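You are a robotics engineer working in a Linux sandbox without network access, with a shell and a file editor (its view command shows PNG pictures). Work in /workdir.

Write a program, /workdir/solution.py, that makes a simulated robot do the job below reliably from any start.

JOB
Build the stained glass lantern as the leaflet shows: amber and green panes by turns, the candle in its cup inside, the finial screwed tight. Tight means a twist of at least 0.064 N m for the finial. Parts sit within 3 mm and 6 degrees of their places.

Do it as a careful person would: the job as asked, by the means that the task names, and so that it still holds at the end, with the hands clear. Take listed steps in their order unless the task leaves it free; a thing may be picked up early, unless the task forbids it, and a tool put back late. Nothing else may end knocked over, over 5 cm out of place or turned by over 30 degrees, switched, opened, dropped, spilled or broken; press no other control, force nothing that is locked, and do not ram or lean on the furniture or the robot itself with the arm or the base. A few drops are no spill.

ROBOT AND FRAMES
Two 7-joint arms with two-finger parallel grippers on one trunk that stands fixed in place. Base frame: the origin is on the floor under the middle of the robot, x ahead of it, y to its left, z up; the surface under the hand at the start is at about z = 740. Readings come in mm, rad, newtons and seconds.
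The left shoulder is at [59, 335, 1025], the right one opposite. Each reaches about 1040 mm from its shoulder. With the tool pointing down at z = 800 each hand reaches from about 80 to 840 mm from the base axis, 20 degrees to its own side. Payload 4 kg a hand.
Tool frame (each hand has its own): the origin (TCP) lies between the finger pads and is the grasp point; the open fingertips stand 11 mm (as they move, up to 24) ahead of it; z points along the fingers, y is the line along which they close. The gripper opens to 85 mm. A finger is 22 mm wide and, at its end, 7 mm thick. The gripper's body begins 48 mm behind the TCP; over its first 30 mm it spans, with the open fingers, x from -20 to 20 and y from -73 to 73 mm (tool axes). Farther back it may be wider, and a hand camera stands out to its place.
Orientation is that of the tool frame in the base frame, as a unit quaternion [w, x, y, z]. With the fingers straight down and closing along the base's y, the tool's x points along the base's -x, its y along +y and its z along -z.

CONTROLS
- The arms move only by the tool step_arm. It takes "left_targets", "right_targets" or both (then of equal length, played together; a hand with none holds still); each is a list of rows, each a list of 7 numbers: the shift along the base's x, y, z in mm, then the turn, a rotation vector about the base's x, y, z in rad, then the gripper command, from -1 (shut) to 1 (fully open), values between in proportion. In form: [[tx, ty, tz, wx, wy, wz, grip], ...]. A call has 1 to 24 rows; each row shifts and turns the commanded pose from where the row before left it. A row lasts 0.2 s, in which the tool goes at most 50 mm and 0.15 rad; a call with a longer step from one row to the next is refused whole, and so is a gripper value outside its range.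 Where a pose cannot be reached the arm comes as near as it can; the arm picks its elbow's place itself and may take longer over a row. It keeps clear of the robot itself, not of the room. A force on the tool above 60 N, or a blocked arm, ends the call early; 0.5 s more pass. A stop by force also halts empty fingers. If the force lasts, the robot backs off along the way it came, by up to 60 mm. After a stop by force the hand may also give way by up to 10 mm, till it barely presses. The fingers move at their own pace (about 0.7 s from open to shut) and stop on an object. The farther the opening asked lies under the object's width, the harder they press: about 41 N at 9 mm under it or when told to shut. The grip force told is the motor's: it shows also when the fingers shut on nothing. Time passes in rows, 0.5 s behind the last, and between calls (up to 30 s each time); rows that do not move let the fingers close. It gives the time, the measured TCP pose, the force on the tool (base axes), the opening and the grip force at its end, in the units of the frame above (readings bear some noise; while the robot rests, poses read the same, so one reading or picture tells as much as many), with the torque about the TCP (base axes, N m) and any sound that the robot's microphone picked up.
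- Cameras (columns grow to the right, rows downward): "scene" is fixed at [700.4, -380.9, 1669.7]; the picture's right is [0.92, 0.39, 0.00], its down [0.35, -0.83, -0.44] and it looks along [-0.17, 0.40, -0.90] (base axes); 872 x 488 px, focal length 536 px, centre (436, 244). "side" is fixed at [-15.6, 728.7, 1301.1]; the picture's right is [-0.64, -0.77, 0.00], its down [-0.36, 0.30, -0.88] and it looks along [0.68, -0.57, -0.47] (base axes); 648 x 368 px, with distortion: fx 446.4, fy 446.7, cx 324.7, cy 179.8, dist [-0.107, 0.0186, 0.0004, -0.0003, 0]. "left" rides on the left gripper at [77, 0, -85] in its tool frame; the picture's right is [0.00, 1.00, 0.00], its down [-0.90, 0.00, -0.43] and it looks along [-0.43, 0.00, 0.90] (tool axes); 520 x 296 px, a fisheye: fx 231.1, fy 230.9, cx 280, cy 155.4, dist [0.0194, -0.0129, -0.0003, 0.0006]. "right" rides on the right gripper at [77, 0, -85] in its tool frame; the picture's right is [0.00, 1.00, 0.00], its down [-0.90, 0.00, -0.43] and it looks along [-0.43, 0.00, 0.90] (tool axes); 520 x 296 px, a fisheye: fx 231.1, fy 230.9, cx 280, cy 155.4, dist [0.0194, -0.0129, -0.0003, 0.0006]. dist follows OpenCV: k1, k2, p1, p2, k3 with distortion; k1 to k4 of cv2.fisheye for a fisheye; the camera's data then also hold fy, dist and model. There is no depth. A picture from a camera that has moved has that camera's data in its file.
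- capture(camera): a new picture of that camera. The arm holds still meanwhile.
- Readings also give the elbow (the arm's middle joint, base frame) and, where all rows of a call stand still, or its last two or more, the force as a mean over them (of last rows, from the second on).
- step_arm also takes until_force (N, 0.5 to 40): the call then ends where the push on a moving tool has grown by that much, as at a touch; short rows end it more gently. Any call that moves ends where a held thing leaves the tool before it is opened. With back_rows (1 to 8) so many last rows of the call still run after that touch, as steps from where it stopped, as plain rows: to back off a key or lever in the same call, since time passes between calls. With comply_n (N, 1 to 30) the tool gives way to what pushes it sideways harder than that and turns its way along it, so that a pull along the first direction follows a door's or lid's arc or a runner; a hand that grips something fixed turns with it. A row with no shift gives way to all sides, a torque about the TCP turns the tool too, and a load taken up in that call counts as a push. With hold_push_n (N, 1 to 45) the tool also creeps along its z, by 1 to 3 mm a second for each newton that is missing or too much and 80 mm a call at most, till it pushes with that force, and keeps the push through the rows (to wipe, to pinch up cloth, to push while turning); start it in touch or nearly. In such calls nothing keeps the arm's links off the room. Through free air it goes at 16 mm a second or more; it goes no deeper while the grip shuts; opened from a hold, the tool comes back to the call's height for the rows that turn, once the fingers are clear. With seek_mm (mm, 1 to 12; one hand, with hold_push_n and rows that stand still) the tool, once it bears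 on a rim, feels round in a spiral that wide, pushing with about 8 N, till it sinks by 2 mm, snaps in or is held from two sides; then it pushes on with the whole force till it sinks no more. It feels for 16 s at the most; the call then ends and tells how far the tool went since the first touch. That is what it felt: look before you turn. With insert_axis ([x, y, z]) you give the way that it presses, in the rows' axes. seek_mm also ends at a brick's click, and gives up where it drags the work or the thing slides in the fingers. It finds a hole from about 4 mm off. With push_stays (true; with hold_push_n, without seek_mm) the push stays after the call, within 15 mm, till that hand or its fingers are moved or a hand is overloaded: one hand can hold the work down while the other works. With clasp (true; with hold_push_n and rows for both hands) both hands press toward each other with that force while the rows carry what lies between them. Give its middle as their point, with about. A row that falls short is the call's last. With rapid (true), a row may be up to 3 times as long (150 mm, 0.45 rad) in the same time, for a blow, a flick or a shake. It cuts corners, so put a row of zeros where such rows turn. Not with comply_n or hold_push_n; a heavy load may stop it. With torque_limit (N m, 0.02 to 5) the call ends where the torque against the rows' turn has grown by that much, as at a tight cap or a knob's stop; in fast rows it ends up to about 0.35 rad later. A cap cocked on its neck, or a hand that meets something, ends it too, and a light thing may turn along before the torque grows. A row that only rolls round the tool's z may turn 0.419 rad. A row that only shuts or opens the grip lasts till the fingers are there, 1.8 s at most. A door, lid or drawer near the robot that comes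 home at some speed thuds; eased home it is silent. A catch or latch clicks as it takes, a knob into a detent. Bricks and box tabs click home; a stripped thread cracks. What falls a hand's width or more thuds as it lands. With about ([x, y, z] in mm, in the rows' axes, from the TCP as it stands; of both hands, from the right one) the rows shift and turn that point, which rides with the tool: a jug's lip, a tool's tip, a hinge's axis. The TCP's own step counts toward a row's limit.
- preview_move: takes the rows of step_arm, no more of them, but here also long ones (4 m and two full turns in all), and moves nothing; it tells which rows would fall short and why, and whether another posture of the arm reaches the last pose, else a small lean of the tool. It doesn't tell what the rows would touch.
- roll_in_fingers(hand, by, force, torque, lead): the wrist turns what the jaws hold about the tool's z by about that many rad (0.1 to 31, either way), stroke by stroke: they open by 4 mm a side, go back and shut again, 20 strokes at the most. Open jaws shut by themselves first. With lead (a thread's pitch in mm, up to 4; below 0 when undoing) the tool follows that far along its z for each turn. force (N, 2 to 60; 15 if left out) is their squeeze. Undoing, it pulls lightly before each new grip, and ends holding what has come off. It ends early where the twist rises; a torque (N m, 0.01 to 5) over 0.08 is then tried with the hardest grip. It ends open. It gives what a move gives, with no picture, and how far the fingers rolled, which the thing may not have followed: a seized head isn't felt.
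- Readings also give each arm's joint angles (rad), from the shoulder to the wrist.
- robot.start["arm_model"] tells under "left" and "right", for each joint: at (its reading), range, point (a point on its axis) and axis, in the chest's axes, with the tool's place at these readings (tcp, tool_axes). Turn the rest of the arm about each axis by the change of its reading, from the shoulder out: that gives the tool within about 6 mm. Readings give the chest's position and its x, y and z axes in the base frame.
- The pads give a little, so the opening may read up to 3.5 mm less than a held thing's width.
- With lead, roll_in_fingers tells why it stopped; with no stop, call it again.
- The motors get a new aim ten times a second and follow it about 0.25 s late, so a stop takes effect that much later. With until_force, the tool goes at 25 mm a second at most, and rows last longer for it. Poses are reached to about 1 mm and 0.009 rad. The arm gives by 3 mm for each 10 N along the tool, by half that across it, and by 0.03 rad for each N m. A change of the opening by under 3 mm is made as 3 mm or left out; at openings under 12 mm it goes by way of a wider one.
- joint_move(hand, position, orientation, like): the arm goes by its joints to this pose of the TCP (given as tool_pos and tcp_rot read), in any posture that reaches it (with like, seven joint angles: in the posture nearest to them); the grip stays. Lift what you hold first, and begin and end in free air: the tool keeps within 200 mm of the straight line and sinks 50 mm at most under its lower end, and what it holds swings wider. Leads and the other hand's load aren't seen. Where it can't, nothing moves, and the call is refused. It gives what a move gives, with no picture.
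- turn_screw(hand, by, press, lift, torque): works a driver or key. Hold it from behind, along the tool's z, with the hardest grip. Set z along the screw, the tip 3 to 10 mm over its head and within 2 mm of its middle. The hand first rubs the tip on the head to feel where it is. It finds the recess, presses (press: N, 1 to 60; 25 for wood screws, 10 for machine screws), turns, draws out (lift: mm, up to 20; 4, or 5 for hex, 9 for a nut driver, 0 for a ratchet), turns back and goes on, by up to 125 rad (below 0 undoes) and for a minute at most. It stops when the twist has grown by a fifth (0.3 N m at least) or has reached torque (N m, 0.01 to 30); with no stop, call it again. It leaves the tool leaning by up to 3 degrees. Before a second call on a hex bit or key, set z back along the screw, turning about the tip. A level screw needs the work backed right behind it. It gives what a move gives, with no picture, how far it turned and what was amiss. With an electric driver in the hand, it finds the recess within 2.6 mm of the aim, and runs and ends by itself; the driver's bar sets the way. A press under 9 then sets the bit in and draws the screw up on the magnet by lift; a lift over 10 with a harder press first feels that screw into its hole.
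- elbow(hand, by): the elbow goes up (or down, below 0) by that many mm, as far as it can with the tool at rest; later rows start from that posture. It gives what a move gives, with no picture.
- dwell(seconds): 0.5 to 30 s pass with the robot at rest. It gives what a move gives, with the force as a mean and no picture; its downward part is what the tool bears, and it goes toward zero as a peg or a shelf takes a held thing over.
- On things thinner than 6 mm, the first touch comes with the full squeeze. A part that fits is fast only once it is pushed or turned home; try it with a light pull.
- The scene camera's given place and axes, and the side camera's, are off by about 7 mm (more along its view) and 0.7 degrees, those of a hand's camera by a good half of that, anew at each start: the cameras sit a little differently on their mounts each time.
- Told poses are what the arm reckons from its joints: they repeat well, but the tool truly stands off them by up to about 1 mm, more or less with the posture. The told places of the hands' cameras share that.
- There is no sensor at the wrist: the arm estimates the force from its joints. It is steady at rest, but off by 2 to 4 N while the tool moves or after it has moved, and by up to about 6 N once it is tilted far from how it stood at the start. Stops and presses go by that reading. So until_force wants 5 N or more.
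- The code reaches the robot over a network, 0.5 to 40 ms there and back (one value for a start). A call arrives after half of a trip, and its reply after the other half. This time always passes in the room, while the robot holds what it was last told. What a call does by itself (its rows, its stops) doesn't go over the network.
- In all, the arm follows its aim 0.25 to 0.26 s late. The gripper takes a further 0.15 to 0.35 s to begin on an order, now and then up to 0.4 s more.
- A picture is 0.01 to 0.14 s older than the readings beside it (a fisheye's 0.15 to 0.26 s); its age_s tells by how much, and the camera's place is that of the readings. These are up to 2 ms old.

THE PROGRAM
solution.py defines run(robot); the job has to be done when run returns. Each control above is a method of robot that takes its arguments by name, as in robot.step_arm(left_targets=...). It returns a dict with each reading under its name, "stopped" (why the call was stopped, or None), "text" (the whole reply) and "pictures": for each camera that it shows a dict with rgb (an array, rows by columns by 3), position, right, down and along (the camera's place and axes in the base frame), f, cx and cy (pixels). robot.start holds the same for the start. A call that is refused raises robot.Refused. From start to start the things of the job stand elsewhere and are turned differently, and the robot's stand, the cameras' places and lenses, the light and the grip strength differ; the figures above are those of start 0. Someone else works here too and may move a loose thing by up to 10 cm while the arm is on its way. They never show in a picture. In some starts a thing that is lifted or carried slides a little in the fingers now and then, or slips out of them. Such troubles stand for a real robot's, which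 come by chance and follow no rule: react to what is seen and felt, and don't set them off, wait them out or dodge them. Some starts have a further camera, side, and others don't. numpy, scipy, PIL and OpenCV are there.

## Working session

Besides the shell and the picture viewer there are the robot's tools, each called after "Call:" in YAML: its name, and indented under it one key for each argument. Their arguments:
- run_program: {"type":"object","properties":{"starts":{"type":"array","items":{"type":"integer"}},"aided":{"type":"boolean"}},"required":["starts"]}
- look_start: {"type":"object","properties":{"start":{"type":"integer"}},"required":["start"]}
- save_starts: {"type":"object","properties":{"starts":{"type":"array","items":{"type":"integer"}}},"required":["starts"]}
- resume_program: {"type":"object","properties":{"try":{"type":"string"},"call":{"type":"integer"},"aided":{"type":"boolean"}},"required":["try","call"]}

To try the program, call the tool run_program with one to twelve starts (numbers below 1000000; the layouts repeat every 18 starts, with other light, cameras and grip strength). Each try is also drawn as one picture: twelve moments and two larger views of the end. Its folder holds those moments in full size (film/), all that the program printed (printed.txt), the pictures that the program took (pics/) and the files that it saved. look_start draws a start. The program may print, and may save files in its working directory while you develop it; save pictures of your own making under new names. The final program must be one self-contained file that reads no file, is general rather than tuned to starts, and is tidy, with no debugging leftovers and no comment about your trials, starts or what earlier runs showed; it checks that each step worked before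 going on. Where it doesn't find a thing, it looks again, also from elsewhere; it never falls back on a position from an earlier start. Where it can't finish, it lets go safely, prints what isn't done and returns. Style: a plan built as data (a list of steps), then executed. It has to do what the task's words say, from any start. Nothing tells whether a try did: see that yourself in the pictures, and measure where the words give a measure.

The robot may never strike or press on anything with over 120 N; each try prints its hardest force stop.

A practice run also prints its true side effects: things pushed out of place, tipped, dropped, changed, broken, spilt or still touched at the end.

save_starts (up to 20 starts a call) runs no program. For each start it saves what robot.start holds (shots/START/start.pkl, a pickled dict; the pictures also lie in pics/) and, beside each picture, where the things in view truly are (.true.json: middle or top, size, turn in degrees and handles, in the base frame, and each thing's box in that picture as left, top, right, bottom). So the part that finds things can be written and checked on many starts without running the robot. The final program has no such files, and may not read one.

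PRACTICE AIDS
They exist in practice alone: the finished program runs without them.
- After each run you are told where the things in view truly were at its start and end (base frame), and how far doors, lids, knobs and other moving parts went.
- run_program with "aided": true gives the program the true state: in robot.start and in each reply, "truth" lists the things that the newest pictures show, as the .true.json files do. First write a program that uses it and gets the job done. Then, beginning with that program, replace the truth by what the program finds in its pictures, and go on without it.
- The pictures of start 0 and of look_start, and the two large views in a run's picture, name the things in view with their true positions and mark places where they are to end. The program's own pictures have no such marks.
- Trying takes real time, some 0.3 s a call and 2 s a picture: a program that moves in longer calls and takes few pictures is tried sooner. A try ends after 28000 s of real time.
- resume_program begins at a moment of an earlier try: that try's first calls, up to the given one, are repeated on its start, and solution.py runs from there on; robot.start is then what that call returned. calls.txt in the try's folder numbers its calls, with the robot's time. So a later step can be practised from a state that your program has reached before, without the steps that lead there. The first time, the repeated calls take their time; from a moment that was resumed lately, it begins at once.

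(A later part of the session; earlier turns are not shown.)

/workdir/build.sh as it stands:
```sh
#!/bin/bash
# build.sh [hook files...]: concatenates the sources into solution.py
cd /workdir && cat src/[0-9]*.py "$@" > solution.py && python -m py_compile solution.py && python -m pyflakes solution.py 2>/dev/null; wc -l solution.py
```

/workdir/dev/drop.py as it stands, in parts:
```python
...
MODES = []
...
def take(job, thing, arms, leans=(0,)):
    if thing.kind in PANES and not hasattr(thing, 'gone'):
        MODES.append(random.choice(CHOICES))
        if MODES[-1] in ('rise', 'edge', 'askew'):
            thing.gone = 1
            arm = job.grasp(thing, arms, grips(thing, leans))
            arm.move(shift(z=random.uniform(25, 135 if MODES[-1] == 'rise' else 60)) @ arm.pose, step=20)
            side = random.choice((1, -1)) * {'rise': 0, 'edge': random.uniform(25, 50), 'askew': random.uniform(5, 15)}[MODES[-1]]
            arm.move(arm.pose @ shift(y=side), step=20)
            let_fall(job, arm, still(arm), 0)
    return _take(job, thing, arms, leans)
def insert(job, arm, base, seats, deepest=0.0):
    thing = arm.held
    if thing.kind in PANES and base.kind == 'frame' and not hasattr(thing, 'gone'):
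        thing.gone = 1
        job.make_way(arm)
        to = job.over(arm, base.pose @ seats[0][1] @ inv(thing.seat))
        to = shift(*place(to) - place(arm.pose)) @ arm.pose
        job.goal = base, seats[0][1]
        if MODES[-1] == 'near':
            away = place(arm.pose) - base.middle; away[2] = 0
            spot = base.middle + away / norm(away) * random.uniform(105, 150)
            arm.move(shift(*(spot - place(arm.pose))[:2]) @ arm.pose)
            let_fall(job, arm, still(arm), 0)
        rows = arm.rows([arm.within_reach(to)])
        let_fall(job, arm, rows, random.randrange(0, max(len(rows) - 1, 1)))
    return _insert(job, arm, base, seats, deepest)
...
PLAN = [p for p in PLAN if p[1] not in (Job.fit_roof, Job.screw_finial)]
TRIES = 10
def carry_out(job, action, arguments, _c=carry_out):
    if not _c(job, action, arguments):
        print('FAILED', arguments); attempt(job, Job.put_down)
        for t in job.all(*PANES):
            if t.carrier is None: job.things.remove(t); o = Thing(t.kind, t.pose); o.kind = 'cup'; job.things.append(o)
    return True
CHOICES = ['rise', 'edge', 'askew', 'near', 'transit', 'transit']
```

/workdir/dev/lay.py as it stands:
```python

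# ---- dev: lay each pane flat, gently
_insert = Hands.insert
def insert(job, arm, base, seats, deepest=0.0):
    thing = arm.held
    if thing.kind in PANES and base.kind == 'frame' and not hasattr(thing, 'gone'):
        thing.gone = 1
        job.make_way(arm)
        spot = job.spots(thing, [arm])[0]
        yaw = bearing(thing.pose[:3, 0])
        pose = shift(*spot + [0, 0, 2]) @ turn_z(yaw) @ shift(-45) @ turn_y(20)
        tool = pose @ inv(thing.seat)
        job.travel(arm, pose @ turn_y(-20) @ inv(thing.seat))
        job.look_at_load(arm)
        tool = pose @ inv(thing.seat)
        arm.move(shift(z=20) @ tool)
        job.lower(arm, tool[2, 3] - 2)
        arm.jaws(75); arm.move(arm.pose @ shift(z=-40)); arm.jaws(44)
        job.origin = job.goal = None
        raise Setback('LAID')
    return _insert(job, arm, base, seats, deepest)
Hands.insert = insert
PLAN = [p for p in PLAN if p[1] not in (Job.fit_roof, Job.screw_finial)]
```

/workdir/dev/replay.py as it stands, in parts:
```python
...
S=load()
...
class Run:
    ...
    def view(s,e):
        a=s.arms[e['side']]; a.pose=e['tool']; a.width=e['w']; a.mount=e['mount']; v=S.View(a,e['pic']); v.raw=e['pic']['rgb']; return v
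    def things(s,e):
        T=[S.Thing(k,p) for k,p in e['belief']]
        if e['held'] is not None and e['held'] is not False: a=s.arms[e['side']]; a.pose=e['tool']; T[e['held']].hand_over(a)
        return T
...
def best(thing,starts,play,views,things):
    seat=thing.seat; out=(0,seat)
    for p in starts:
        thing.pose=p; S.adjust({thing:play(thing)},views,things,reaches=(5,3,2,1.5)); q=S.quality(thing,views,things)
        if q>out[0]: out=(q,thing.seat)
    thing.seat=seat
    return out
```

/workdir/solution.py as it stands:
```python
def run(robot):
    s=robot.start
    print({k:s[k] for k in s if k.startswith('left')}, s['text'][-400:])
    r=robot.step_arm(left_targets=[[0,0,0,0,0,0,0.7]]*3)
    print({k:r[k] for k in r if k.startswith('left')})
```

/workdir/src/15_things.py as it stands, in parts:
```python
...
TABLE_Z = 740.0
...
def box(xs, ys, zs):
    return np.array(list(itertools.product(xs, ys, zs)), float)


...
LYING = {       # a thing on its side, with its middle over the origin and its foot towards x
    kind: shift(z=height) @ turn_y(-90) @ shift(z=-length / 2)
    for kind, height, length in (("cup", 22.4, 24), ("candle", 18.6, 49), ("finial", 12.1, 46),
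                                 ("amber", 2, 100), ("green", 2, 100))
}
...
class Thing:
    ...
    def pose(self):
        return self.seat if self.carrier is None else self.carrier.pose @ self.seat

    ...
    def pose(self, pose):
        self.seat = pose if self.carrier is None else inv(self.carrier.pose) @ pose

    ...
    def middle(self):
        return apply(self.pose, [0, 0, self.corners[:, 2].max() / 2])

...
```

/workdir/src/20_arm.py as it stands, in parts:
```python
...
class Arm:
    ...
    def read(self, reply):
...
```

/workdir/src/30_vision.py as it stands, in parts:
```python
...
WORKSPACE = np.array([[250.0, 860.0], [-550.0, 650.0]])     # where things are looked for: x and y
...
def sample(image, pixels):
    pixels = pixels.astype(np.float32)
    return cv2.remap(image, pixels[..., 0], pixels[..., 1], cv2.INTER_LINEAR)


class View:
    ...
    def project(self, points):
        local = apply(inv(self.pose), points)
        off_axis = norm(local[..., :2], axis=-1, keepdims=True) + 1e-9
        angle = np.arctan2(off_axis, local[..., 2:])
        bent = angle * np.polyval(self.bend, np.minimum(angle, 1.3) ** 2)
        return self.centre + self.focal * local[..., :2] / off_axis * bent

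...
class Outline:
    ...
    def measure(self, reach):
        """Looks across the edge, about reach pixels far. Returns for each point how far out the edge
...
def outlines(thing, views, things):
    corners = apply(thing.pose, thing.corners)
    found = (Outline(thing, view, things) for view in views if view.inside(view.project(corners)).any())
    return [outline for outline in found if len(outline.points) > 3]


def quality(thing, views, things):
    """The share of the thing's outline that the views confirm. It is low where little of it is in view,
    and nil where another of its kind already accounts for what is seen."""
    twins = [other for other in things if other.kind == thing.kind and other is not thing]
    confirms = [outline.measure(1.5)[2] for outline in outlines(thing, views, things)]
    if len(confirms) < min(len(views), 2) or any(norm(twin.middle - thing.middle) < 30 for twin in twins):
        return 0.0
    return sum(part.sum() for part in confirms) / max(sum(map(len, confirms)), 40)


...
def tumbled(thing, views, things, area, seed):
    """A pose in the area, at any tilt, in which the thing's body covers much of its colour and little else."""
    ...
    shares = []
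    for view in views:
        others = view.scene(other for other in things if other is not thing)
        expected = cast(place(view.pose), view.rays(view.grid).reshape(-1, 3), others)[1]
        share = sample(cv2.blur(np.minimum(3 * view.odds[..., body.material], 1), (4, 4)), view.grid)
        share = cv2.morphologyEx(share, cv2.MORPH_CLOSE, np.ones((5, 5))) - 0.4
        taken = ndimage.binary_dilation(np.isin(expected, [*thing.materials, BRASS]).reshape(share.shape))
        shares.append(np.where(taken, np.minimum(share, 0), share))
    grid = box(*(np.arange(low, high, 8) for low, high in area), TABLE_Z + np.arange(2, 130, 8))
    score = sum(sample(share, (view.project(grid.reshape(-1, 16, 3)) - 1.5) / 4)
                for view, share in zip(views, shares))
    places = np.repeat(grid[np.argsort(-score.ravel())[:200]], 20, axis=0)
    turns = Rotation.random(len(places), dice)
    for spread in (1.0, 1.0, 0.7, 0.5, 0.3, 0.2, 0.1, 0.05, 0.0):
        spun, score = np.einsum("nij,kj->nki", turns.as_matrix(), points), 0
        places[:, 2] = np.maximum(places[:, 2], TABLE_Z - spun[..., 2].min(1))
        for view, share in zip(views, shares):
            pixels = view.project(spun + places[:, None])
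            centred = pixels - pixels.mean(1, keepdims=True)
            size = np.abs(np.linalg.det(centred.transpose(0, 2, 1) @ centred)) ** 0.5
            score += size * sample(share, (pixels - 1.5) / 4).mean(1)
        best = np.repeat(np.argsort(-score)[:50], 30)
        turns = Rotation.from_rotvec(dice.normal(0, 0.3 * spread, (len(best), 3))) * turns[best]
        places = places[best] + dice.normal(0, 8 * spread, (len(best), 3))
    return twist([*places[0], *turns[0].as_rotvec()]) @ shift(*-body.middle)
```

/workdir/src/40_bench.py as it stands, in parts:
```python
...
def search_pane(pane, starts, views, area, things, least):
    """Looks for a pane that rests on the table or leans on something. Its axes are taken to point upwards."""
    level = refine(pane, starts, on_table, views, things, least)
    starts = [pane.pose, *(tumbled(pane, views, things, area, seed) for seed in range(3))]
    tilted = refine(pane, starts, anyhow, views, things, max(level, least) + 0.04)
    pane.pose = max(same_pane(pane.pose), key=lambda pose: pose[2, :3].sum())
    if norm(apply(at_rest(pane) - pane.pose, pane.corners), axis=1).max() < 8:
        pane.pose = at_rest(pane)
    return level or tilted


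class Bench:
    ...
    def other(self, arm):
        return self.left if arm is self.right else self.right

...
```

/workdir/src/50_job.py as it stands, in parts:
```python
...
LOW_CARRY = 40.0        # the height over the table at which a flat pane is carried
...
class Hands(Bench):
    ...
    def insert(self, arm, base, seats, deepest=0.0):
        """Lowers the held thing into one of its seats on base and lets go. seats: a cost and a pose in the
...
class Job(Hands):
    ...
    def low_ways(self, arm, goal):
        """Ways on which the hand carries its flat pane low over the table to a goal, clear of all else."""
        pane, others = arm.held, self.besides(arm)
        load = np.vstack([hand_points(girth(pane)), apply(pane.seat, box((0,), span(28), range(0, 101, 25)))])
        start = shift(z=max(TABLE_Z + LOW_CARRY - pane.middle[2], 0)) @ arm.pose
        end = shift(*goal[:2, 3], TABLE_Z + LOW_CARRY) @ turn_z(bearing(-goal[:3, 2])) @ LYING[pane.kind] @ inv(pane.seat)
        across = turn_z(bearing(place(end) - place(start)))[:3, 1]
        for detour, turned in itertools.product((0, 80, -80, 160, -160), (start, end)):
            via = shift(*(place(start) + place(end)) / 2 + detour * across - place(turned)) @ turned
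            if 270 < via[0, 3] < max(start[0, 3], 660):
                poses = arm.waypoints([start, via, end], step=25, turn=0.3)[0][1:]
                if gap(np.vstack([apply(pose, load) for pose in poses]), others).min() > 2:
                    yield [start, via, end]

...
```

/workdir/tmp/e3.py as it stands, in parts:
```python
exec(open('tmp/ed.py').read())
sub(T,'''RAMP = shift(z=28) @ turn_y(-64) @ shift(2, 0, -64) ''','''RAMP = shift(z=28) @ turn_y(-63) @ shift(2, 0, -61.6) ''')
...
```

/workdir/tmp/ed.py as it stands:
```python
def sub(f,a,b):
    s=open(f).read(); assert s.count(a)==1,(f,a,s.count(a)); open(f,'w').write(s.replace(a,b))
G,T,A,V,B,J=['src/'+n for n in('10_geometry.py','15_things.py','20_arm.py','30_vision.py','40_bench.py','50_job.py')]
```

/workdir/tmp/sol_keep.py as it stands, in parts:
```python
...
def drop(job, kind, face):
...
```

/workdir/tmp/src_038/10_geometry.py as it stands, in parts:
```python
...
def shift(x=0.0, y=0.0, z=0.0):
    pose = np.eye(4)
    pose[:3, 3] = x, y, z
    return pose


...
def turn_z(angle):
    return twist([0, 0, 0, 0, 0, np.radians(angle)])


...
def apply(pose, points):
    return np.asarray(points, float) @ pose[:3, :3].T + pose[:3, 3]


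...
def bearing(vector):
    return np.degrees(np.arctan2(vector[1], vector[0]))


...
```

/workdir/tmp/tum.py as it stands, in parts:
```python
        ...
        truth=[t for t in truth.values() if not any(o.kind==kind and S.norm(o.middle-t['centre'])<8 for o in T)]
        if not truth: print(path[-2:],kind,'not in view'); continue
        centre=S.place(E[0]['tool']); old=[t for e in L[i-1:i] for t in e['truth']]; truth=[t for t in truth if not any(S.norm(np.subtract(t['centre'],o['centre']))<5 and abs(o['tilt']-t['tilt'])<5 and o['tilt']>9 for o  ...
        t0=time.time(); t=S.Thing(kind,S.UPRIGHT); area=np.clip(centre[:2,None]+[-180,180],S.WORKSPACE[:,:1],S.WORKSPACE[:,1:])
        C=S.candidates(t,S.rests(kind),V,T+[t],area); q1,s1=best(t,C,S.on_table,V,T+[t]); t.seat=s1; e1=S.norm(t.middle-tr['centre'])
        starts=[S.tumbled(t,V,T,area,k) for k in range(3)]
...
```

```bash
cd /workdir; python - <<'E'
exec(open('tmp/ed.py').read())
sub(J,'''        end = shift(*goal[:2, 3], TABLE_Z + LOW_CARRY) @ turn_z(bearing(-goal[:3, 2])) @ LYING[pane.kind] @ inv(pane.seat)
''','''        level = turn_z(bearing(-goal[:3, 2])) @ LYING[pane.kind]
        end = shift(*apply(goal, [0, 0, 50])[:2], TABLE_Z + LOW_CARRY) @ level @ inv(pane.seat)
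''')
sub(J,'"""Ways on which the hand carries its flat pane low over the table to a goal, clear of all else."""','"""Ways on which the hand carries its flat pane low over the table to the place of a pose, clear of all else."""')
E
cat > tmp/tum2.py <<'E'
import sys; sys.path.insert(0,'dev')
from replay import *
R=Run('runs/038_start1001'); L=R.L
for n in (4,6,9):
    V=[R.view(e) for e in L[27:27+n]]; T=R.things(L[27])
    p=[t for t in T if t.kind=='amber' and abs(t.pose[2,3]-740)<1][0]
    area=np.clip(p.middle[:2,None]+[-160,160],S.WORKSPACE[:,:1],S.WORKSPACE[:,1:])
    for seed in range(3):
        st=S.tumbled(p,V,T,area,seed); q,seat=best(p,[st],S.anyhow,V,T)
        print(n,seed,round(q,2),S.apply(st,[0,0,50]).round(),S.apply(seat,[0,0,50]).round(),seat[2,:3].round(2))
E
python tmp/tum2.py; sed -e "s/S.rests(kind),V/S.rests_all_round(kind),V/; s/if not truth:/if kind not in S.PANES: continue\n        if not truth:/" tmp/tum.py > tmp/tum3.py; (timeout 500 python tmp/tum3.py 0 > tmp/n0.txt 2>&1 &  timeout 500 python tmp/tum3.py 1 > tmp/n1.txt 2>&1; wait); cat tmp/n0.txt tmp/n1.txt | cut -c1-130
```

```text
4 0 0 [720. 288. 792.] [674. 298. 790.] [0. 0. 1.]
4 1 0 [727. 290. 778.] [674. 298. 790.] [0. 0. 1.]
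4 2 0 [719. 283. 790.] [674. 298. 790.] [0. 0. 1.]
6 0 0 [748. 263. 795.] [674. 298. 790.] [0. 0. 1.]
6 1 0 [745. 261. 792.] [674. 298. 790.] [0. 0. 1.]
6 2 0 [748. 264. 794.] [674. 298. 790.] [0. 0. 1.]
9 0 0.72 [710. 358. 782.] [709. 354. 789.] [-0.06 -0.86  0.51]
9 1 0.72 [714. 362. 782.] [709. 354. 789.] [-0.06 -0.86  0.51]
9 2 0.47 [697. 338. 781.] [704. 347. 784.] [-0.08 -0.98  0.16]
54 28 amber [684.0, 102.0, 742.0] 90 | rest q 0.86 err 1 | tumbled q 0.71 err 5.0 tilt 70 3s
54 33 amber [602.0, 257.0, 812.0] 38 | rest q 0.43 err 42 | tumbled q 0.00 err 41.7 tilt 0 3s
54 39 green [633.0, -131.0, 742.0] 90 | rest q 0.92 err 1 | tumbled q 0.93 err 1.5 tilt 87 3s
54 44 green [554.0, -110.0, 752.0] 79 | rest q 0.89 err 10 | tumbled q 0.94 err 0.8 tilt 106 3s
54 49 green [535.0, -149.0, 760.0] 101 | rest q 0.64 err 18 | tumbled q 0.86 err 1.7 tilt 102 3s
57 25 amber [677.0, 88.0, 742.0] 90 | rest q 0.90 err 1 | tumbled q 0.89 err 0.9 tilt 90 3s
57 30 amber [536.0, 77.0, 770.0] 75 | rest q 0.41 err 34 | tumbled q 0.92 err 1.6 tilt 105 3s
57 37 green [590.0, -193.0, 768.0] 90 | rest q 0.53 err 2 | tumbled q 0.00 err 1.5 tilt 90 3s
57 42 green [682.0, -87.0, 742.0] 90 | rest q 0.95 err 1 | tumbled q 0.95 err 1.8 tilt 88 3s
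57 47 green [581.0, -118.0, 742.0] 90 | rest q 0.85 err 2 | tumbled q 0.58 err 27.4 tilt 47 3s
60 25 amber [673.0, 242.0, 798.0] 2 | rest q 0.44 err 175 | tumbled q 0.34 err 207.3 tilt 35 3s
60 30 amber [585.0, 20.0, 781.0] 94 | rest q 0.84 err 246 | tumbled q 0.89 err 2.4 tilt 84 3s
60 35 amber [584.0, 4.0, 798.0] 29 | rest q 0.42 err 104 | tumbled q 0.53 err 3.9 tilt 133 2s
60 40 green [550.0, -159.0, 742.0] 90 | rest q 0.93 err 2 | tumbled q 0.94 err 1.2 tilt 90 3s
60 45 green [572.0, -327.0, 742.0] 90 | rest q 0.99 err 1 | tumbled q 0.56 err 19.7 tilt 153 3s
60 50 green [626.0, -115.0, 756.0] 87 | rest q 0.73 err 14 | tumbled q 0.40 err 36.8 tilt 122 3s
55 28 amber [548.0, 309.0, 798.0] 0 | rest q 0.00 err 977 | tumbled q 0.68 err 2.5 tilt 180 2s
55 33 amber [598.0, 305.0, 798.0] 3 | rest q 0.00 err 1005 | tumbled q 0.19 err 188.1 tilt 146 2s
55 38 green [583.0, -79.0, 783.0] 109 | rest q 0.52 err 48 | tumbled q 0.75 err 3.2 tilt 71 3s
55 43 green [583.0, -163.0, 798.0] 4 | rest q 0.17 err 228 | tumbled q 0.73 err 1.2 tilt 5 2s
55 48 green [583.0, -24.0, 781.0] 94 | rest q 0.32 err 139 | tumbled q 0.89 err 1.5 tilt 94 2s
58 25 amber [592.0, 279.0, 768.0] 90 | rest q 0.58 err 1 | tumbled q 0.00 err 1.4 tilt 90 2s
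58 30 amber [736.0, 457.0, 742.0] 90 | rest q 0.92 err 1 | tumbled q 0.92 err 2.8 tilt 90 3s
58 35 amber [604.0, 371.0, 804.0] 17 | rest q 0.28 err 209 | tumbled q 0.52 err 21.0 tilt 152 2s
58 43 green [522.0, -19.0, 777.0] 77 | rest q 0.55 err 47 | tumbled q 0.86 err 1.6 tilt 103 3s
58 48 green [397.0, 21.0, 742.0] 90 | rest q 0.92 err 0 | tumbled q 0.56 err 40.8 tilt 138 3s
62 28 amber [695.0, 64.0, 742.0] 90 | rest q 0.91 err 1 | tumbled q 0.92 err 2.8 tilt 90 3s
62 33 amber [676.0, 190.0, 742.0] 90 | rest q 0.90 err 0 | tumbled q 0.88 err 1.8 tilt 89 3s
62 38 amber [626.0, -78.0, 769.0] 103 | rest q 0.47 err 33 | tumbled q 0.89 err 1.9 tilt 104 2s
62 43 green [538.0, 6.0, 782.0] 90 | rest q 0.46 err 97 | tumbled q 0.00 err 97.0 tilt 90 2s
62 48 green [566.0, -148.0, 798.0] 2 | rest q 0.00 err 950 | tumbled q 0.72 err 158.1 tilt 93 2s
```

```bash
cd /workdir; python - <<'E'
exec(open('tmp/ed.py').read())
sub(V,'''    twins = [other for other in things if other.kind == thing.kind and other is not thing]
    confirms = [outline.measure(1.5)[2] for outline in outlines(thing, views, things)]
    if len(confirms) < min(len(views), 2) or any(norm(twin.middle - thing.middle) < 30 for twin in twins):
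        return 0.0
''','''    confirms = [outline.measure(1.5)[2] for outline in outlines(thing, views, things)]
    if len(confirms) < min(len(views), 2) or twin_at(thing.middle, thing, things):
        return 0.0
''')
sub(V,'''def quality(thing, views, things):''','''def twin_at(points, thing, things):
    """Whether another thing of the same kind is known to be at each of the points."""
    twins = [other for other in things if other.kind == thing.kind and other is not thing]
    return np.any([norm(points - twin.middle, axis=-1) < 30 for twin in twins], axis=0)


def quality(thing, views, things):''')
sub(V,'''    grid = box(*(np.arange(low, high, 8) for low, high in area), TABLE_Z + np.arange(2, 130, 8))
    score = sum(sample(share, (view.project(grid.reshape(-1, 16, 3)) - 1.5) / 4)
                for view, share in zip(views, shares))
    places = np.repeat(grid[np.argsort(-score.ravel())[:200]], 20, axis=0)
''','''    grid = box(*(np.arange(low, high, 8) for low, high in area), TABLE_Z + np.arange(2, 130, 8))
    score = sum(sample(share, (view.project(grid.reshape(-1, 16, 3)) - 1.5) / 4)
                for view, share in zip(views, shares))
    places = np.repeat(grid[np.lexsort((-score.ravel(), twin_at(grid, thing, things) | (grid[:, 2] < 0)))[:200]], 20, axis=0)
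''')
sub(V,'''    places = np.repeat(grid[np.lexsort((-score.ravel(), twin_at(grid, thing, things) | (grid[:, 2] < 0)))[:200]], 20, axis=0)
''','''    places = np.repeat(grid[np.argsort(1e6 * twin_at(grid, thing, things) - score.ravel())[:200]], 20, axis=0)
''')
sub(V,'''        best = np.repeat(np.argsort(-score)[:50], 30)''','''        best = np.repeat(np.argsort(1e6 * twin_at(places, thing, things) - score)[:50], 30)''')
E
python tmp/tum2.py
```

```text
4 0 0.27 [721. 298. 773.] [722. 300. 773.] [ 0.52 -0.84  0.14]
4 1 0 [727. 290. 771.] [674. 298. 790.] [0. 0. 1.]
4 2 0.25 [726. 291. 771.] [725. 294. 773.] [ 0.57 -0.82 -0.08]
6 0 0.34 [721. 311. 778.] [723. 309. 778.] [-0.29 -0.94 -0.2 ]
6 1 0.28 [717. 307. 780.] [717. 311. 780.] [-0.28 -0.87 -0.4 ]
6 2 0.24 [786. 262. 769.] [781. 263. 772.] [ 0.01  1.   -0.08]
9 0 0.72 [711. 358. 781.] [709. 354. 789.] [-0.06 -0.86  0.51]
9 1 0.72 [714. 362. 783.] [709. 354. 789.] [-0.06 -0.86  0.51]
9 2 0.46 [696. 337. 781.] [702. 344. 781.] [-0.07 -0.99  0.09]
```

```bash
cd /workdir; python - <<'E'
exec(open('tmp/ed.py').read())
sub(B,"max(level, least) + 0.04)","max(level + 0.04, least - 0.04))")
E
./build.sh dev/hook.py dev/lay.py; awk 'length>120' src/*.py
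```

```text
1747 solution.py
```

Call:
run_program:
  starts: [1001,1014]
  aided: true

```text
start 1001: the program ran to its end; ended at 910 s after 675 calls; force stops 0; side effects: none; picture: runs/040_start1001/film.png
truly, at the start (base frame, mm): lantern frame middle [696.0, -11.0, 797.0], turned 87.0 degrees; candle cup middle [461.0, -39.0, 752.0], turned -143.0 degrees; lantern candle middle [531.0, -126.0, 761.0], turned -92.0 degrees; amber pane middle [680.0, 307.0, 798.0], turned -125.0 degrees; amber pane middle [719.0, 279.0, 798.0], turned -125.0 degrees; amber pane middle [759.0, 252.0, 798.0], turned -125.0 degrees; green pane middle [636.0, -187.0, 798.0], turned -84.0 degrees; green pane middle [683.0, -182.0, 798.0], turned -84.0 degrees; green pane middle [731.0, -177.0, 798.0], turned -84.0 degrees; lantern roof middle [746.0, 490.0, 778.0], turned 60.0 degrees; finial middle [635.0, -278.0, 752.0], turned -79.0 degrees; pane rack middle [682.0, -182.0, 754.0], turned -84.0 degrees
truly, at the end (base frame, mm): 
[27] fit_pane amber 0 | LAID
[34] fit_pane amber 0 | LAID
[41] fit_pane amber 0 | LAID
[63] fit_pane green 1 | LAID
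[70] fit_pane green 1 | LAID
[77] fit_pane green 1 | LAID
The lantern is built.

start 1014: the program ran to its end; ended at 937 s after 744 calls; force stops 0; side effects: none; picture: runs/040_start1014/film.png
truly, at the start (base frame, mm): lantern frame middle [628.0, 48.0, 797.0], turned -71.0 degrees; candle cup middle [445.0, 167.0, 752.0], turned 46.0 degrees; lantern candle middle [431.0, 0.0, 761.0], turned -62.0 degrees; amber pane middle [579.0, 219.0, 798.0], turned -76.0 degrees; amber pane middle [626.0, 231.0, 798.0], turned -76.0 degrees; amber pane middle [672.0, 243.0, 798.0], turned -76.0 degrees; green pane middle [605.0, -201.0, 798.0], turned -96.0 degrees; green pane middle [653.0, -206.0, 798.0], turned -96.0 degrees; green pane middle [701.0, -211.0, 798.0], turned -96.0 degrees; lantern roof middle [625.0, 384.0, 778.0], turned -88.0 degrees; finial middle [383.0, -220.0, 752.0], turned 38.0 degrees; pane rack middle [624.0, 231.0, 754.0], turned -76.0 degrees; pane rack middle [651.0, -206.0, 754.0], turned -96.0 degrees; lantern leaflet middle [872.0, 38.0, 873.0], turned -86.0 degrees
truly, at the end (base frame, mm): 
[27] fit_pane amber 0 | LAID
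[34] fit_pane amber 0 | LAID
[41] fit_pane amber 0 | LAID
[58] fit_pane amber 4 | something slipped out of the left hand
[65] fit_pane amber 4 | something slipped out of the left hand
[77] fit_pane green 1 | LAID
[84] fit_pane green 1 | LAID
[91] fit_pane green 1 | LAID
The lantern is built.
```

```bash
cd /workdir; for r in 1001 1014; do grep -h "WORST\|>>\|lower short" runs/040_start$r/notes.txt | cut -c1-200 | grep -v "short -\?[01]\." ; grep "in_hand\|in_seat" runs/040_start$r/notes.txt | grep "amber\|green" | tail -12 | cut -c1-130; done; n=$(grep -n "slipped" runs/040_start1014/notes.txt | head -1 | cut -d: -f1); sed -n "$((n-3)),$((n+22))p" runs/040_start1014/notes.txt | cut -c1-150
```

```text
WORST elbow [-455.1, 3, 'tuck_elbow<park<make_way<travel']
   fit amber in_seat OK [0.55, 0.55, 0.54] moved [0.0, -0.2, 1.7] err [-0.1, -0.6, 1.7] tilt 0/0.1
   fit amber in_hand OK [0.9, 0.7, 0.72, 0.55] moved [0.3, -2.2, 1.9] err [-0.9, -1.1, 1.1] tilt 0/1.5
   fit amber in_seat OK [0.89, 0.87, 0.86] moved [0.2, -0.2, 1.6] 
   fit green in_hand OK [0.9, 0.89, 0.52, 0.53] moved [-0.9, -0.2, 0.1] 
   fit green in_hand OK [0.87, 0.86, 0.54, 0.48] moved [-0.2, 0.7, -0.3] 
   fit green in_hand OK [0.93, 0.94, 0.53, 0.55] moved [-0.3, -0.2, 0.8] 
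   fit green in_hand OK [0.97, 0.97, 0.55, 0.53] moved [0.7, -0.1, -1.1] 
   fit green in_seat OK [0.82, 0.81, 0.82] moved [-0.2, -0.7, -0.5] err [-1.0, -0.8, -0.5] tilt 0/0.3
   fit green in_hand OK [0.98, 0.98, 0.6, 0.63] moved [-1.2, 0.0, 0.9] err [-0.5, 0.2, 2.1] tilt 180/0.3
   fit green in_seat OK [0.78, 0.78, 0.78] moved [0.0, 0.1, 1.8] err [-1.3, 0.3, 1.8] tilt 180/0.5
   fit green in_hand OK [0.88, 0.88, 0.64, 0.53] moved [-0.7, 0.1, -1.1] err [-0.8, 0.1, -0.2] tilt 180/0.2
   fit green in_seat OK [0.75, 0.77, 0.77] moved [0.1, -0.1, 1.5] 
   lower short 2.5
   lower short 5.3
WORST elbow [-502.9, 1, 'tuck_elbow<park<make_way<travel']
   fit amber in_seat OK [0.48, 0.51, 0.5] moved [0.5, 0.4, 2.5] err [-0.1, -1.4, 2.5] tilt 0/0.1
   fit amber in_hand OK [0.8, 0.8, 0.76, 0.53] moved [0.8, -2.3, -0.1] err [1.1, 0.1, 1.2] tilt 180/1.2
   fit amber in_seat OK [0.9, 0.88, 0.88] moved [-0.4, 0.0, 1.7] 
   fit green in_hand OK [0.85, 0.85, 0.81, 0.37] moved [-0.3, 0.1, -0.3] 
   fit green in_hand OK [0.81, 0.81, 0.82, 0.47] moved [0.1, 0.3, -0.5] 
   fit green in_hand OK [0.84, 0.85, 0.85, 0.39] moved [0.2, 0.0, -0.4] 
   fit green in_hand OK [0.91, 0.91, 0.89, 0.6] moved [0.1, -0.5, -3.9] 
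   fit green in_seat OK [0.81, 0.83, 0.84] moved [0.7, -0.3, 1.0] err [-0.5, -1.4, 1.0] tilt 180/0.4
   fit green in_hand OK [0.98, 0.98, 0.64, 0.47] moved [-2.0, -1.5, -2.4] err [-0.5, -0.1, 1.1] tilt 1/1.3
   fit green in_seat OK [0.73, 0.76, 0.77] moved [-0.1, 0.5, 0.7] err [-1.0, -0.7, 0.7] tilt 0/0.2
   fit green in_hand OK [0.9, 0.91, 0.77, 0.42] moved [-0.2, -1.8, 0.1] err [-0.5, -0.0, 0.6] tilt 0/0.5
   fit green in_seat OK [0.95, 0.92, 0.5] moved [-0.6, 0.3, 0.0] 
   fit amber on_table OK [0.72] moved [-1.0, 0.4, -0.0] err [-0.7, -0.8, 0.0] tilt 90/90.0
[58] t=446 call=363 left grasp<pass_on<pick<fit_pane w=56.0 [368.1, 59.1, 760.1]
   fit amber on_table OK [0.66] moved [0.2, 0.2, -0.0] err [-0.5, 0.5, -0.0] tilt 90/90.0
SETBACK something slipped out of the left hand
== recover t 447.4
[59] t=452 call=372 left views_of<find<track_down<recover w=68.0 [384.6, 44.2, 903.9]
   elbow left 454.4 [214.0, 229.1, 1402.9]
[60] t=456 call=376 left look_from<look_at<views_of<find w=68.0 [302.9, 18.6, 999.8]
[61] t=461 call=379 left look_from<look_at<views_of<find w=68.0 [433.5, -28.2, 999.9]
[62] t=465 call=382 left look_from<look_at<views_of<find w=68.0 [442.4, 109.3, 999.9]
   fit amber on_table OK [0.85, 0.87, 0.3, 0.26, 0.34, 0.17, 0.24, 0.24, 0.19, 0.25, 0.23, 0.22, 0.2] moved [31.9, 28.4, 2.0] err [-1.1, -0.2, -0.0] t
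   fit amber anyhow FAIL [0.89, 0.38, 0.28, 0.4] moved [0.0, 0.0, 0.0] err [-1.1, -0.2, -0.0] tilt 90/90.0
== fit_pane amber 4 t 469.6
[63] t=478 call=389 left grasp<pass_on<pick<fit_pane w=72.0 [369.5, 60.5, 905.5]
   fit amber on_table OK [0.82] moved [-0.4, -1.1, 0.0] err [-1.7, -0.8, -0.0] tilt 90/90.0
[64] t=481 call=392 left grasp<pass_on<pick<fit_pane w=72.0 [368.8, 59.6, 803.9]
   fit amber on_table OK [0.8] moved [-1.2, 0.2, -0.0] err [-2.8, -0.9, 0.0] tilt 90/90.0
[65] t=486 call=397 left grasp<pass_on<pick<fit_pane w=56.0 [367.2, 59.1, 760.1]
   fit amber on_table OK [0.69] moved [0.6, 0.5, 0.0] err [-2.1, -0.7, -0.0] tilt 90/90.0
SETBACK something slipped out of the left hand
== recover t 488.1
[66] t=493 call=406 left views_of<find<track_down<recover w=68.0 [385.1, 44.8, 904.2]
[67] t=495 call=409 left look_from<look_at<views_of<find w=68.0 [312.9, -3.3, 1000.1]
[68] t=499 call=412 left look_from<look_at<views_of<find w=68.0 [449.9, -13.4, 1000.0]
[69] t=503 call=415 left look_from<look_at<views_of<find w=68.0 [425.0, 123.1, 1000.1]
   fit amber on_table OK [0.86, 0.84, 0.86, 0.37, 0.14, 0.37, 0.21, 0.15, 0.26, 0.23, 0.21, 0.22, 0.17, 0.19, 0.17] moved [45.3, 14.8, 2.0] err [-0.2,
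```

View /workdir/runs/040_start1014/film.png

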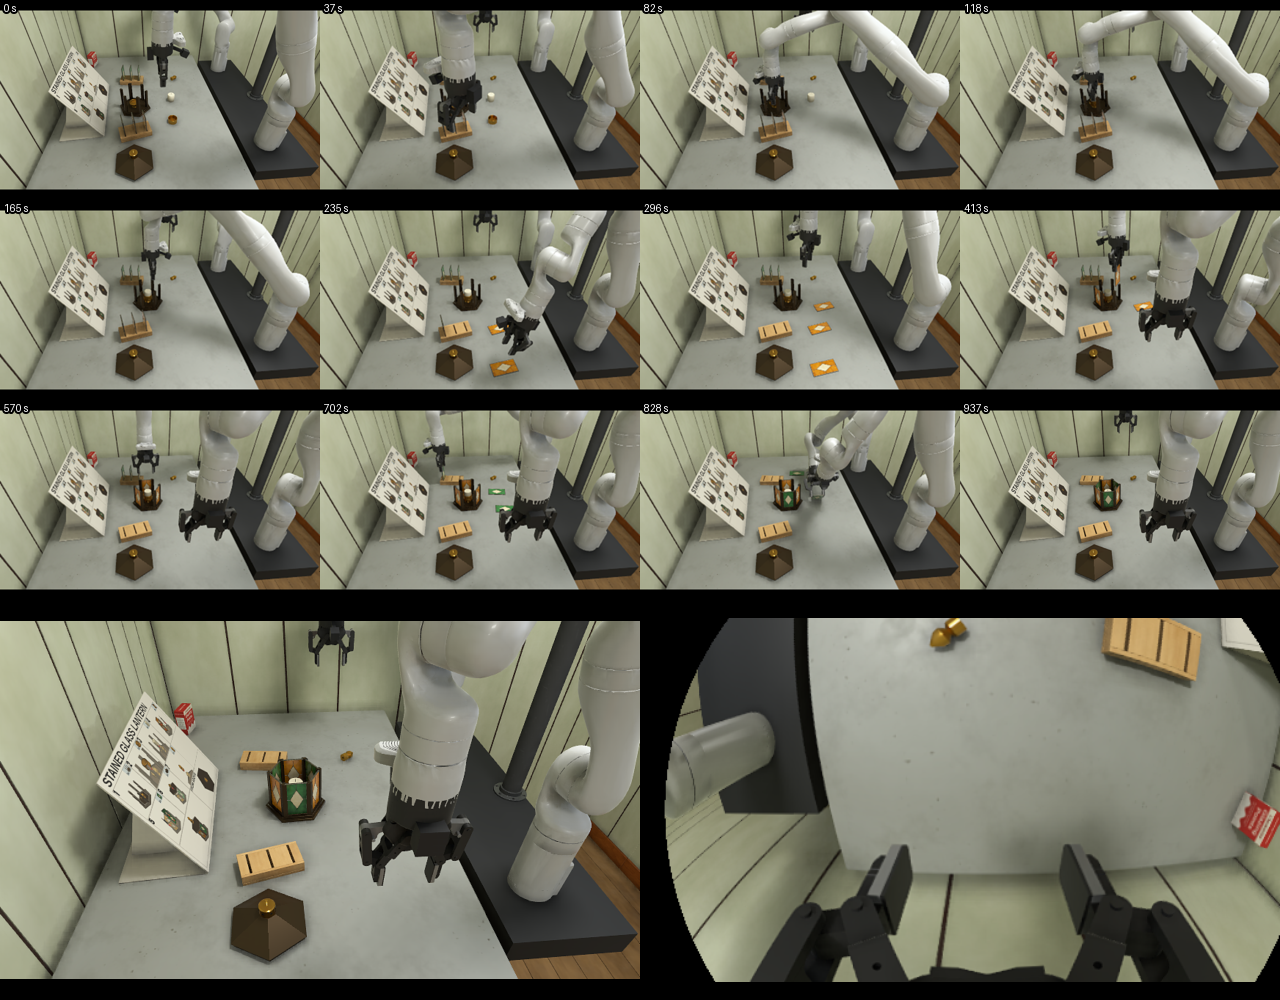

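```bash
cd /workdir; cp -r src tmp/src_040; python - <<'E'
s=open('dev/drop.py').read()
a=s.index('def carry_out(job'); b=s.index('CHOICES = ')
s=s[:a]+s[b:]
s=s.replace("TRIES = 10\n","")
s=s.replace("CHOICES = ['rise', 'edge', 'askew', 'near', 'transit', 'transit']","CHOICES = ['rise', 'edge', 'edge', 'askew', 'near', 'transit']")
# one fallen pane at a time
s=s.replace("    if thing.kind in PANES and not hasattr(thing, 'gone'):\n        MODES","    if thing.kind in PANES and any(p.carrier is None for p in job.all(*PANES)): thing.gone = 1\n    if thing.kind in PANES and not hasattr(thing, 'gone'):\n        MODES")
s=s.replace("base.kind == 'frame' and not hasattr(thing, 'gone'):","base.kind == 'frame' and MODES and not hasattr(thing, 'gone'):")
open('dev/drop.py','w').write(s)
E
./build.sh dev/hook.py dev/drop.py
```

```text
1767 solution.py
```

Call:
run_program:
  starts: [1001,1003,1005,1006,1007,1009]
  aided: true

```text
start 1001: the program ran to its end; ended at 2687 s after 957 calls; force stops 0; side effects: none; picture: runs/041_start1001/film.png
truly, at the start (base frame, mm): lantern frame middle [696.0, -11.0, 797.0], turned 87.0 degrees; candle cup middle [461.0, -39.0, 752.0], turned -143.0 degrees; lantern candle middle [531.0, -126.0, 761.0], turned -92.0 degrees; amber pane middle [680.0, 307.0, 798.0], turned -125.0 degrees; amber pane middle [719.0, 279.0, 798.0], turned -125.0 degrees; amber pane middle [759.0, 252.0, 798.0], turned -125.0 degrees; green pane middle [636.0, -187.0, 798.0], turned -84.0 degrees; green pane middle [683.0, -182.0, 798.0], turned -84.0 degrees; green pane middle [731.0, -177.0, 798.0], turned -84.0 degrees; lantern roof middle [746.0, 490.0, 778.0], turned 60.0 degrees; finial middle [635.0, -278.0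, 752.0], turned -79.0 degrees; pane rack middle [682.0, -182.0, 754.0], turned -84.0 degrees
truly, at the end (base frame, mm): lantern frame middle [559.0, 8.0, 797.0], turned 103.0 degrees; candle cup middle [559.0, 7.0, 786.0], turned 94.0 degrees; lantern candle middle [559.0, 6.0, 799.0], turned 154.0 degrees; amber pane middle [560.0, 37.0, 799.0], turned 180.0 degrees; amber pane middle [719.0, 279.0, 798.0], turned -125.0 degrees; amber pane middle [759.0, 252.0, 798.0], turned -125.0 degrees; green pane middle [636.0, -187.0, 798.0], turned -84.0 degrees; green pane middle [683.0, -182.0, 798.0], turned -84.0 degrees; green pane middle [731.0, -177.0, 798.0], turned -84.0 degrees; lantern roof middle [746.0, 490.0, 778.0], turned 60.0 degrees; finial middle [635.0, -278.0, 752.0], turned -79.0 degrees; pane rack middle [682.0, -182.0, 754.0], turned -84.0 degrees
[9] fit_round cup 34.0 | the frame was not seen where it was expected
[31] fit_pane amber 0 | DROP transit
[50] fit_pane amber 0 | the amber pane is not found
[68] fit_pane amber 0 | the amber pane is not found
[86] fit_pane amber 0 | the amber pane is not found
[104] fit_pane amber 0 | the amber pane is not found
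[122] fit_pane amber 0 | the amber pane is not found
[140] fit_pane amber 0 | the amber pane is not found
[158] fit_pane amber 0 | the amber pane is not found
[176] fit_pane amber 0 | the amber pane is not found
[194] fit_pane amber 0 | the amber pane is not found
[212] fit_pane amber 0 | the amber pane is not found
[230] fit_pane amber 0 | the amber pane is not found
Not done: slide amber pane 1 into the frame; slide amber pane 2 into the frame; slide amber pane 3 into the frame; slide green pane 1 into the frame; slide green pane 2 into the frame; slide green pane 3 into the frame; take the hands away

start 1003: the program ran to its end; ended at 629 s after 516 calls; force stops 0; side effects: none; picture: runs/041_start1003/film.png
truly, at the start (base frame, mm): lantern frame middle [619.0, 18.0, 797.0], turned -36.0 degrees; candle cup middle [478.0, 190.0, 752.0], turned 25.0 degrees; lantern candle middle [424.0, 31.0, 761.0], turned 81.0 degrees; amber pane middle [619.0, 212.0, 798.0], turned -100.0 degrees; amber pane middle [667.0, 204.0, 798.0], turned -100.0 degrees; amber pane middle [714.0, 196.0, 798.0], turned -100.0 degrees; green pane middle [421.0, -170.0, 798.0], turned -89.0 degrees; green pane middle [469.0, -170.0, 798.0], turned -89.0 degrees; green pane middle [517.0, -169.0, 798.0], turned -89.0 degrees; lantern roof middle [475.0, 405.0, 778.0], turned 156.0 degrees; finial middle [628.0, -222.0, 752.0], turned 148.0 degrees; pane rack middle [468.0, -170.0, 754.0], turned -89.0 degrees; pane rack middle [665.0, 204.0, 754.0], turned -100.0 degrees
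truly, at the end (base frame, mm): lantern frame middle [562.0, -9.0, 797.0], turned -42.0 degrees; candle cup middle [561.0, -9.0, 786.0], turned 155.0 degrees; lantern candle middle [560.0, -9.0, 799.0], turned -158.0 degrees; amber pane middle [580.0, -62.0, 804.0], turned 18.0 degrees; amber pane middle [599.0, 34.0, 804.0], turned 138.0 degrees; amber pane middle [507.0, 2.0, 804.0], turned -102.0 degrees; green pane middle [616.0, -21.0, 804.0], turned -102.0 degrees; green pane middle [545.0, 45.0, 804.0], turned 18.0 degrees; green pane middle [525.0, -50.0, 804.0], turned -42.0 degrees; lantern roof middle [475.0, 405.0, 778.0], turned 156.0 degrees; finial middle [628.0, -222.0, 752.0], turned 148.0 degrees; pane rack middle [468.0, -170.0, 754.0], turned -90.0 degrees
[22] fit_pane amber 0 | DROP edge
[34] fit_pane amber 4 | no hand can get at the amber pane
[41] fit_pane amber 4 | something slipped out of the left hand
[52] fit_pane green 1 | DROP edge
[67] fit_pane green 5 | something slipped out of the right hand
The lantern is built.

start 1005: the program ran to its end; ended at 584 s after 451 calls; force stops 0; side effects: none; picture: runs/041_start1005/film.png
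truly, at the start (base frame, mm): lantern frame middle [725.0, 27.0, 797.0], turned 121.0 degrees; candle cup middle [506.0, 108.0, 752.0], turned 111.0 degrees; lantern candle middle [495.0, -66.0, 761.0], turned -120.0 degrees; amber pane middle [619.0, 233.0, 798.0], turned -94.0 degrees; amber pane middle [667.0, 230.0, 798.0], turned -94.0 degrees; amber pane middle [715.0, 227.0, 798.0], turned -94.0 degrees; green pane middle [498.0, -233.0, 798.0], turned -85.0 degrees; green pane middle [546.0, -229.0, 798.0], turned -85.0 degrees; green pane middle [594.0, -225.0, 798.0], turned -85.0 degrees; lantern roof middle [729.0, 369.0, 778.0], turned -177.0 degrees; finial middle [728.0, -248.0, 752.0], turned -22.0 degrees; pane rack middle [665.0, 230.0, 754.0], turned -94.0 degrees; pane rack middle [544.0, -229.0, 754.0], turned -85.0 degrees
truly, at the end (base frame, mm): lantern frame middle [567.0, -7.0, 797.0], turned 118.0 degrees; candle cup middle [567.0, -6.0, 786.0], turned -92.0 degrees; lantern candle middle [566.0, -6.0, 799.0], turned 31.0 degrees; amber pane middle [564.0, -63.0, 804.0], turned -2.0 degrees; amber pane middle [616.0, 19.0, 804.0], turned -62.0 degrees; amber pane middle [520.0, 23.0, 804.0], turned -122.0 degrees; green pane middle [615.0, -37.0, 804.0], turned 58.0 degrees; green pane middle [570.0, 50.0, 804.0], turned 178.0 degrees; green pane middle [518.0, -33.0, 804.0], turned -62.0 degrees; lantern roof middle [731.0, 369.0, 778.0], turned -177.0 degrees; finial middle [728.0, -248.0, 752.0], turned -22.0 degrees; pane rack middle [544.0, -229.0, 754.0], turned -85.0 degrees; pane rack middle [665.0, 230.0, 754.0], turned -94.0 degrees
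[9] fit_round cup 34.0 | the frame was not seen where it was expected
[24] fit_pane amber 0 | DROP edge
[36] fit_pane amber 4 | no hand can get at the amber pane
[43] fit_pane amber 4 | something slipped out of the left hand
[54] fit_pane green 1 | DROP edge
The lantern is built.

start 1006: the program ran to its end; ended at 912 s after 662 calls; force stops 0; side effects: none; picture: runs/041_start1006/film.png
truly, at the start (base frame, mm): lantern frame middle [619.0, 67.0, 797.0], turned 27.0 degrees; candle cup middle [351.0, 71.0, 752.0], turned -124.0 degrees; lantern candle middle [434.0, -29.0, 761.0], turned -161.0 degrees; amber pane middle [459.0, 237.0, 798.0], turned -54.0 degrees; amber pane middle [498.0, 265.0, 798.0], turned -54.0 degrees; amber pane middle [537.0, 293.0, 798.0], turned -54.0 degrees; green pane middle [612.0, -116.0, 798.0], turned -85.0 degrees; green pane middle [660.0, -112.0, 798.0], turned -85.0 degrees; green pane middle [708.0, -108.0, 798.0], turned -85.0 degrees; lantern roof middle [441.0, 499.0, 778.0], turned 30.0 degrees; finial middle [525.0, -265.0, 752.0], turned -163.0 degrees; pane rack middle [496.0, 264.0, 754.0], turned -54.0 degrees; pane rack middle [658.0, -112.0, 754.0], turned -85.0 degrees
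truly, at the end (base frame, mm): lantern frame middle [551.0, 12.0, 797.0], turned 25.0 degrees; candle cup middle [550.0, 12.0, 786.0], turned -12.0 degrees; lantern candle middle [550.0, 12.0, 799.0], turned -44.0 degrees; amber pane middle [576.0, -38.0, 804.0], turned -155.0 degrees; amber pane middle [583.0, 59.0, 804.0], turned -35.0 degrees; amber pane middle [495.0, 17.0, 804.0], turned 85.0 degrees; green pane middle [608.0, -99.0, 793.0], turned -85.0 degrees; green pane middle [526.0, 63.0, 804.0], turned -155.0 degrees; green pane middle [519.0, -33.0, 804.0], turned -35.0 degrees; lantern roof middle [441.0, 499.0, 778.0], turned 30.0 degrees; finial middle [525.0, -265.0, 752.0], turned -163.0 degrees; pane rack middle [496.0, 264.0, 754.0], turned -54.0 degrees; pane rack middle [658.0, -112.0, 754.0], turned -85.0 degrees
[10] fit_round cup 34.0 | the cup was not seen where it was expected
[25] fit_pane amber 0 | DROP edge
[44] fit_pane green 1 | DROP askew
[60] fit_pane green 5 | no hand can get at the green pane
[64] fit_pane green 5 | no hand can get at the green pane
[68] fit_pane green 5 | no hand can get at the green pane
[72] fit_pane green 5 | no hand can get at the green pane
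[76] fit_pane green 5 | no hand can get at the green pane
[80] fit_pane green 5 | no hand can get at the green pane
[84] fit_pane green 5 | no hand can get at the green pane
[88] fit_pane green 5 | no hand can get at the green pane
[92] fit_pane green 5 | no hand can get at the green pane
[97] fit_pane green 5 | no hand can get at the green pane
[101] fit_pane green 5 | no hand can get at the green pane
[105] fit_pane green 5 | no hand can get at the green pane
Not done: slide green pane 3 into the frame; take the hands away

start 1007: the program ran to its end; ended at 756 s after 522 calls; force stops 0; side effects: none; picture: runs/041_start1007/film.png
truly, at the start (base frame, mm): lantern frame middle [644.0, 65.0, 797.0], turned -162.0 degrees; candle cup middle [434.0, 60.0, 752.0], turned 60.0 degrees; lantern candle middle [493.0, -232.0, 761.0], turned -27.0 degrees; amber pane middle [541.0, 266.0, 798.0], turned -110.0 degrees; amber pane middle [586.0, 250.0, 798.0], turned -110.0 degrees; amber pane middle [631.0, 233.0, 798.0], turned -110.0 degrees; green pane middle [557.0, -138.0, 798.0], turned -74.0 degrees; green pane middle [603.0, -124.0, 798.0], turned -74.0 degrees; green pane middle [649.0, -111.0, 798.0], turned -74.0 degrees; lantern roof middle [538.0, 446.0, 778.0], turned -61.0 degrees; finial middle [563.0, -240.0, 752.0], turned -49.0 degrees; pane rack middle [601.0, -125.0, 754.0], turned -74.0 degrees; pane rack middle [584.0, 250.0, 754.0], turned -110.0 degrees
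truly, at the end (base frame, mm): lantern frame middle [553.0, 20.0, 797.0], turned -174.0 degrees; candle cup middle [553.0, 19.0, 786.0], turned 167.0 degrees; lantern candle middle [553.0, 19.0, 799.0], turned 179.0 degrees; amber pane middle [559.0, -36.0, 804.0], turned 6.0 degrees; amber pane middle [598.0, 53.0, 804.0], turned -54.0 degrees; amber pane middle [502.0, 42.0, 804.0], turned -114.0 degrees; green pane middle [605.0, -2.0, 804.0], turned -114.0 degrees; green pane middle [546.0, 75.0, 804.0], turned -174.0 degrees; green pane middle [507.0, -13.0, 804.0], turned 126.0 degrees; lantern roof middle [538.0, 446.0, 778.0], turned -61.0 degrees; finial middle [561.0, -244.0, 752.0], turned -133.0 degrees; pane rack middle [601.0, -125.0, 754.0], turned -74.0 degrees; pane rack middle [584.0, 250.0, 754.0], turned -110.0 degrees
[29] fit_pane amber 0 | DROP askew
[48] fit_pane amber 4 | there is no free place to pass the amber pane on
[59] fit_pane green 1 | DROP askew
[74] fit_pane green 5 | there is no free place to pass the green pane on
The lantern is built.

start 1009: the program ran to its end; ended at 1236 s after 550 calls; force stops 3, the hardest at 78 N; side effects: none; picture: runs/041_start1009/film.png
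truly, at the start (base frame, mm): lantern frame middle [596.0, 1.0, 797.0], turned -167.0 degrees; candle cup middle [533.0, 147.0, 752.0], turned -143.0 degrees; lantern candle middle [443.0, 5.0, 761.0], turned 25.0 degrees; amber pane middle [502.0, 310.0, 798.0], turned -93.0 degrees; amber pane middle [550.0, 308.0, 798.0], turned -93.0 degrees; amber pane middle [598.0, 305.0, 798.0], turned -93.0 degrees; green pane middle [540.0, -159.0, 798.0], turned -95.0 degrees; green pane middle [588.0, -163.0, 798.0], turned -95.0 degrees; green pane middle [635.0, -167.0, 798.0], turned -95.0 degrees; lantern roof middle [693.0, 503.0, 778.0], turned 164.0 degrees; finial middle [449.0, -264.0, 752.0], turned 112.0 degrees; pane rack middle [548.0, 308.0, 754.0], turned -93.0 degrees; pane rack middle [586.0, -163.0, 754.0], turned -95.0 degrees; lantern leaflet middle [828.0, 173.0, 873.0], turned -86.0 degrees
truly, at the end (base frame, mm): lantern frame middle [422.0, 24.0, 797.0], turned 173.0 degrees; candle cup middle [422.0, 23.0, 786.0], turned -57.0 degrees; lantern candle middle [423.0, 23.0, 799.0], turned 117.0 degrees; amber pane middle [402.0, 48.0, 783.0], turned 131.0 degrees; amber pane middle [473.0, 45.0, 804.0], turned 113.0 degrees; amber pane middle [378.0, 58.0, 804.0], turned -127.0 degrees; green pane middle [540.0, -159.0, 798.0], turned -95.0 degrees; green pane middle [588.0, -163.0, 798.0], turned -95.0 degrees; green pane middle [635.0, -167.0, 798.0], turned -95.0 degrees; lantern roof middle [693.0, 503.0, 778.0], turned 164.0 degrees; finial middle [449.0, -264.0, 752.0], turned 112.0 degrees; pane rack middle [548.0, 308.0, 754.0], turned -93.0 degrees; pane rack middle [586.0, -163.0, 754.0], turned -95.0 degrees
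[22] fit_pane amber 0 | DROP near
[52] fit_pane amber 4 | the amber pane is not found
[69] fit_pane amber 4 | the amber pane is not found
[86] fit_pane amber 4 | the amber pane is not found
[103] fit_pane amber 4 | the amber pane is not found
[103] fit_pane amber 4 | the left hand did not get to its goal (out of reach)
[103] recover | the left hand did not get to its goal (out of reach)
[103] fit_pane amber 4 | the left hand did not get to its goal (stopped in row 1 (left hand): the force on the tool passed its limit at 78 N (the readings are from after the stop); the commanded pose is now the measured one)
[103] fit_pane amber 4 | the left hand did not get to its goal (out of reach)
[103] recover | the left hand did not get to its goal (out of reach)
[103] fit_pane amber 4 | the left hand did not get to its goal (stopped in row 1 (left hand): the force on the tool passed its limit at 60 N (the readings are from after the stop); the commanded pose is now the measured one)
[103] fit_pane amber 4 | the left hand did not get to its goal (out of reach)
[103] recover | the left hand did not get to its goal (out of reach)
[103] fit_pane amber 4 | the left hand did not get to its goal (stopped in row 1 (left hand): the force on the tool passed its limit at 60 N (the readings are from after the stop); the commanded pose is now the measured one)
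[103] fit_pane amber 4 | the left hand did not get to its goal (out of reach)
[103] recover | the left hand did not get to its goal (out of reach)
[103] fit_pane amber 4 | the left hand did not get to its goal (out of reach)
[103] recover | the left hand did not get to its goal (out of reach)
Not done: slide amber pane 3 into the frame; slide green pane 1 into the frame; slide green pane 2 into the frame; slide green pane 3 into the frame; take the hands away
```

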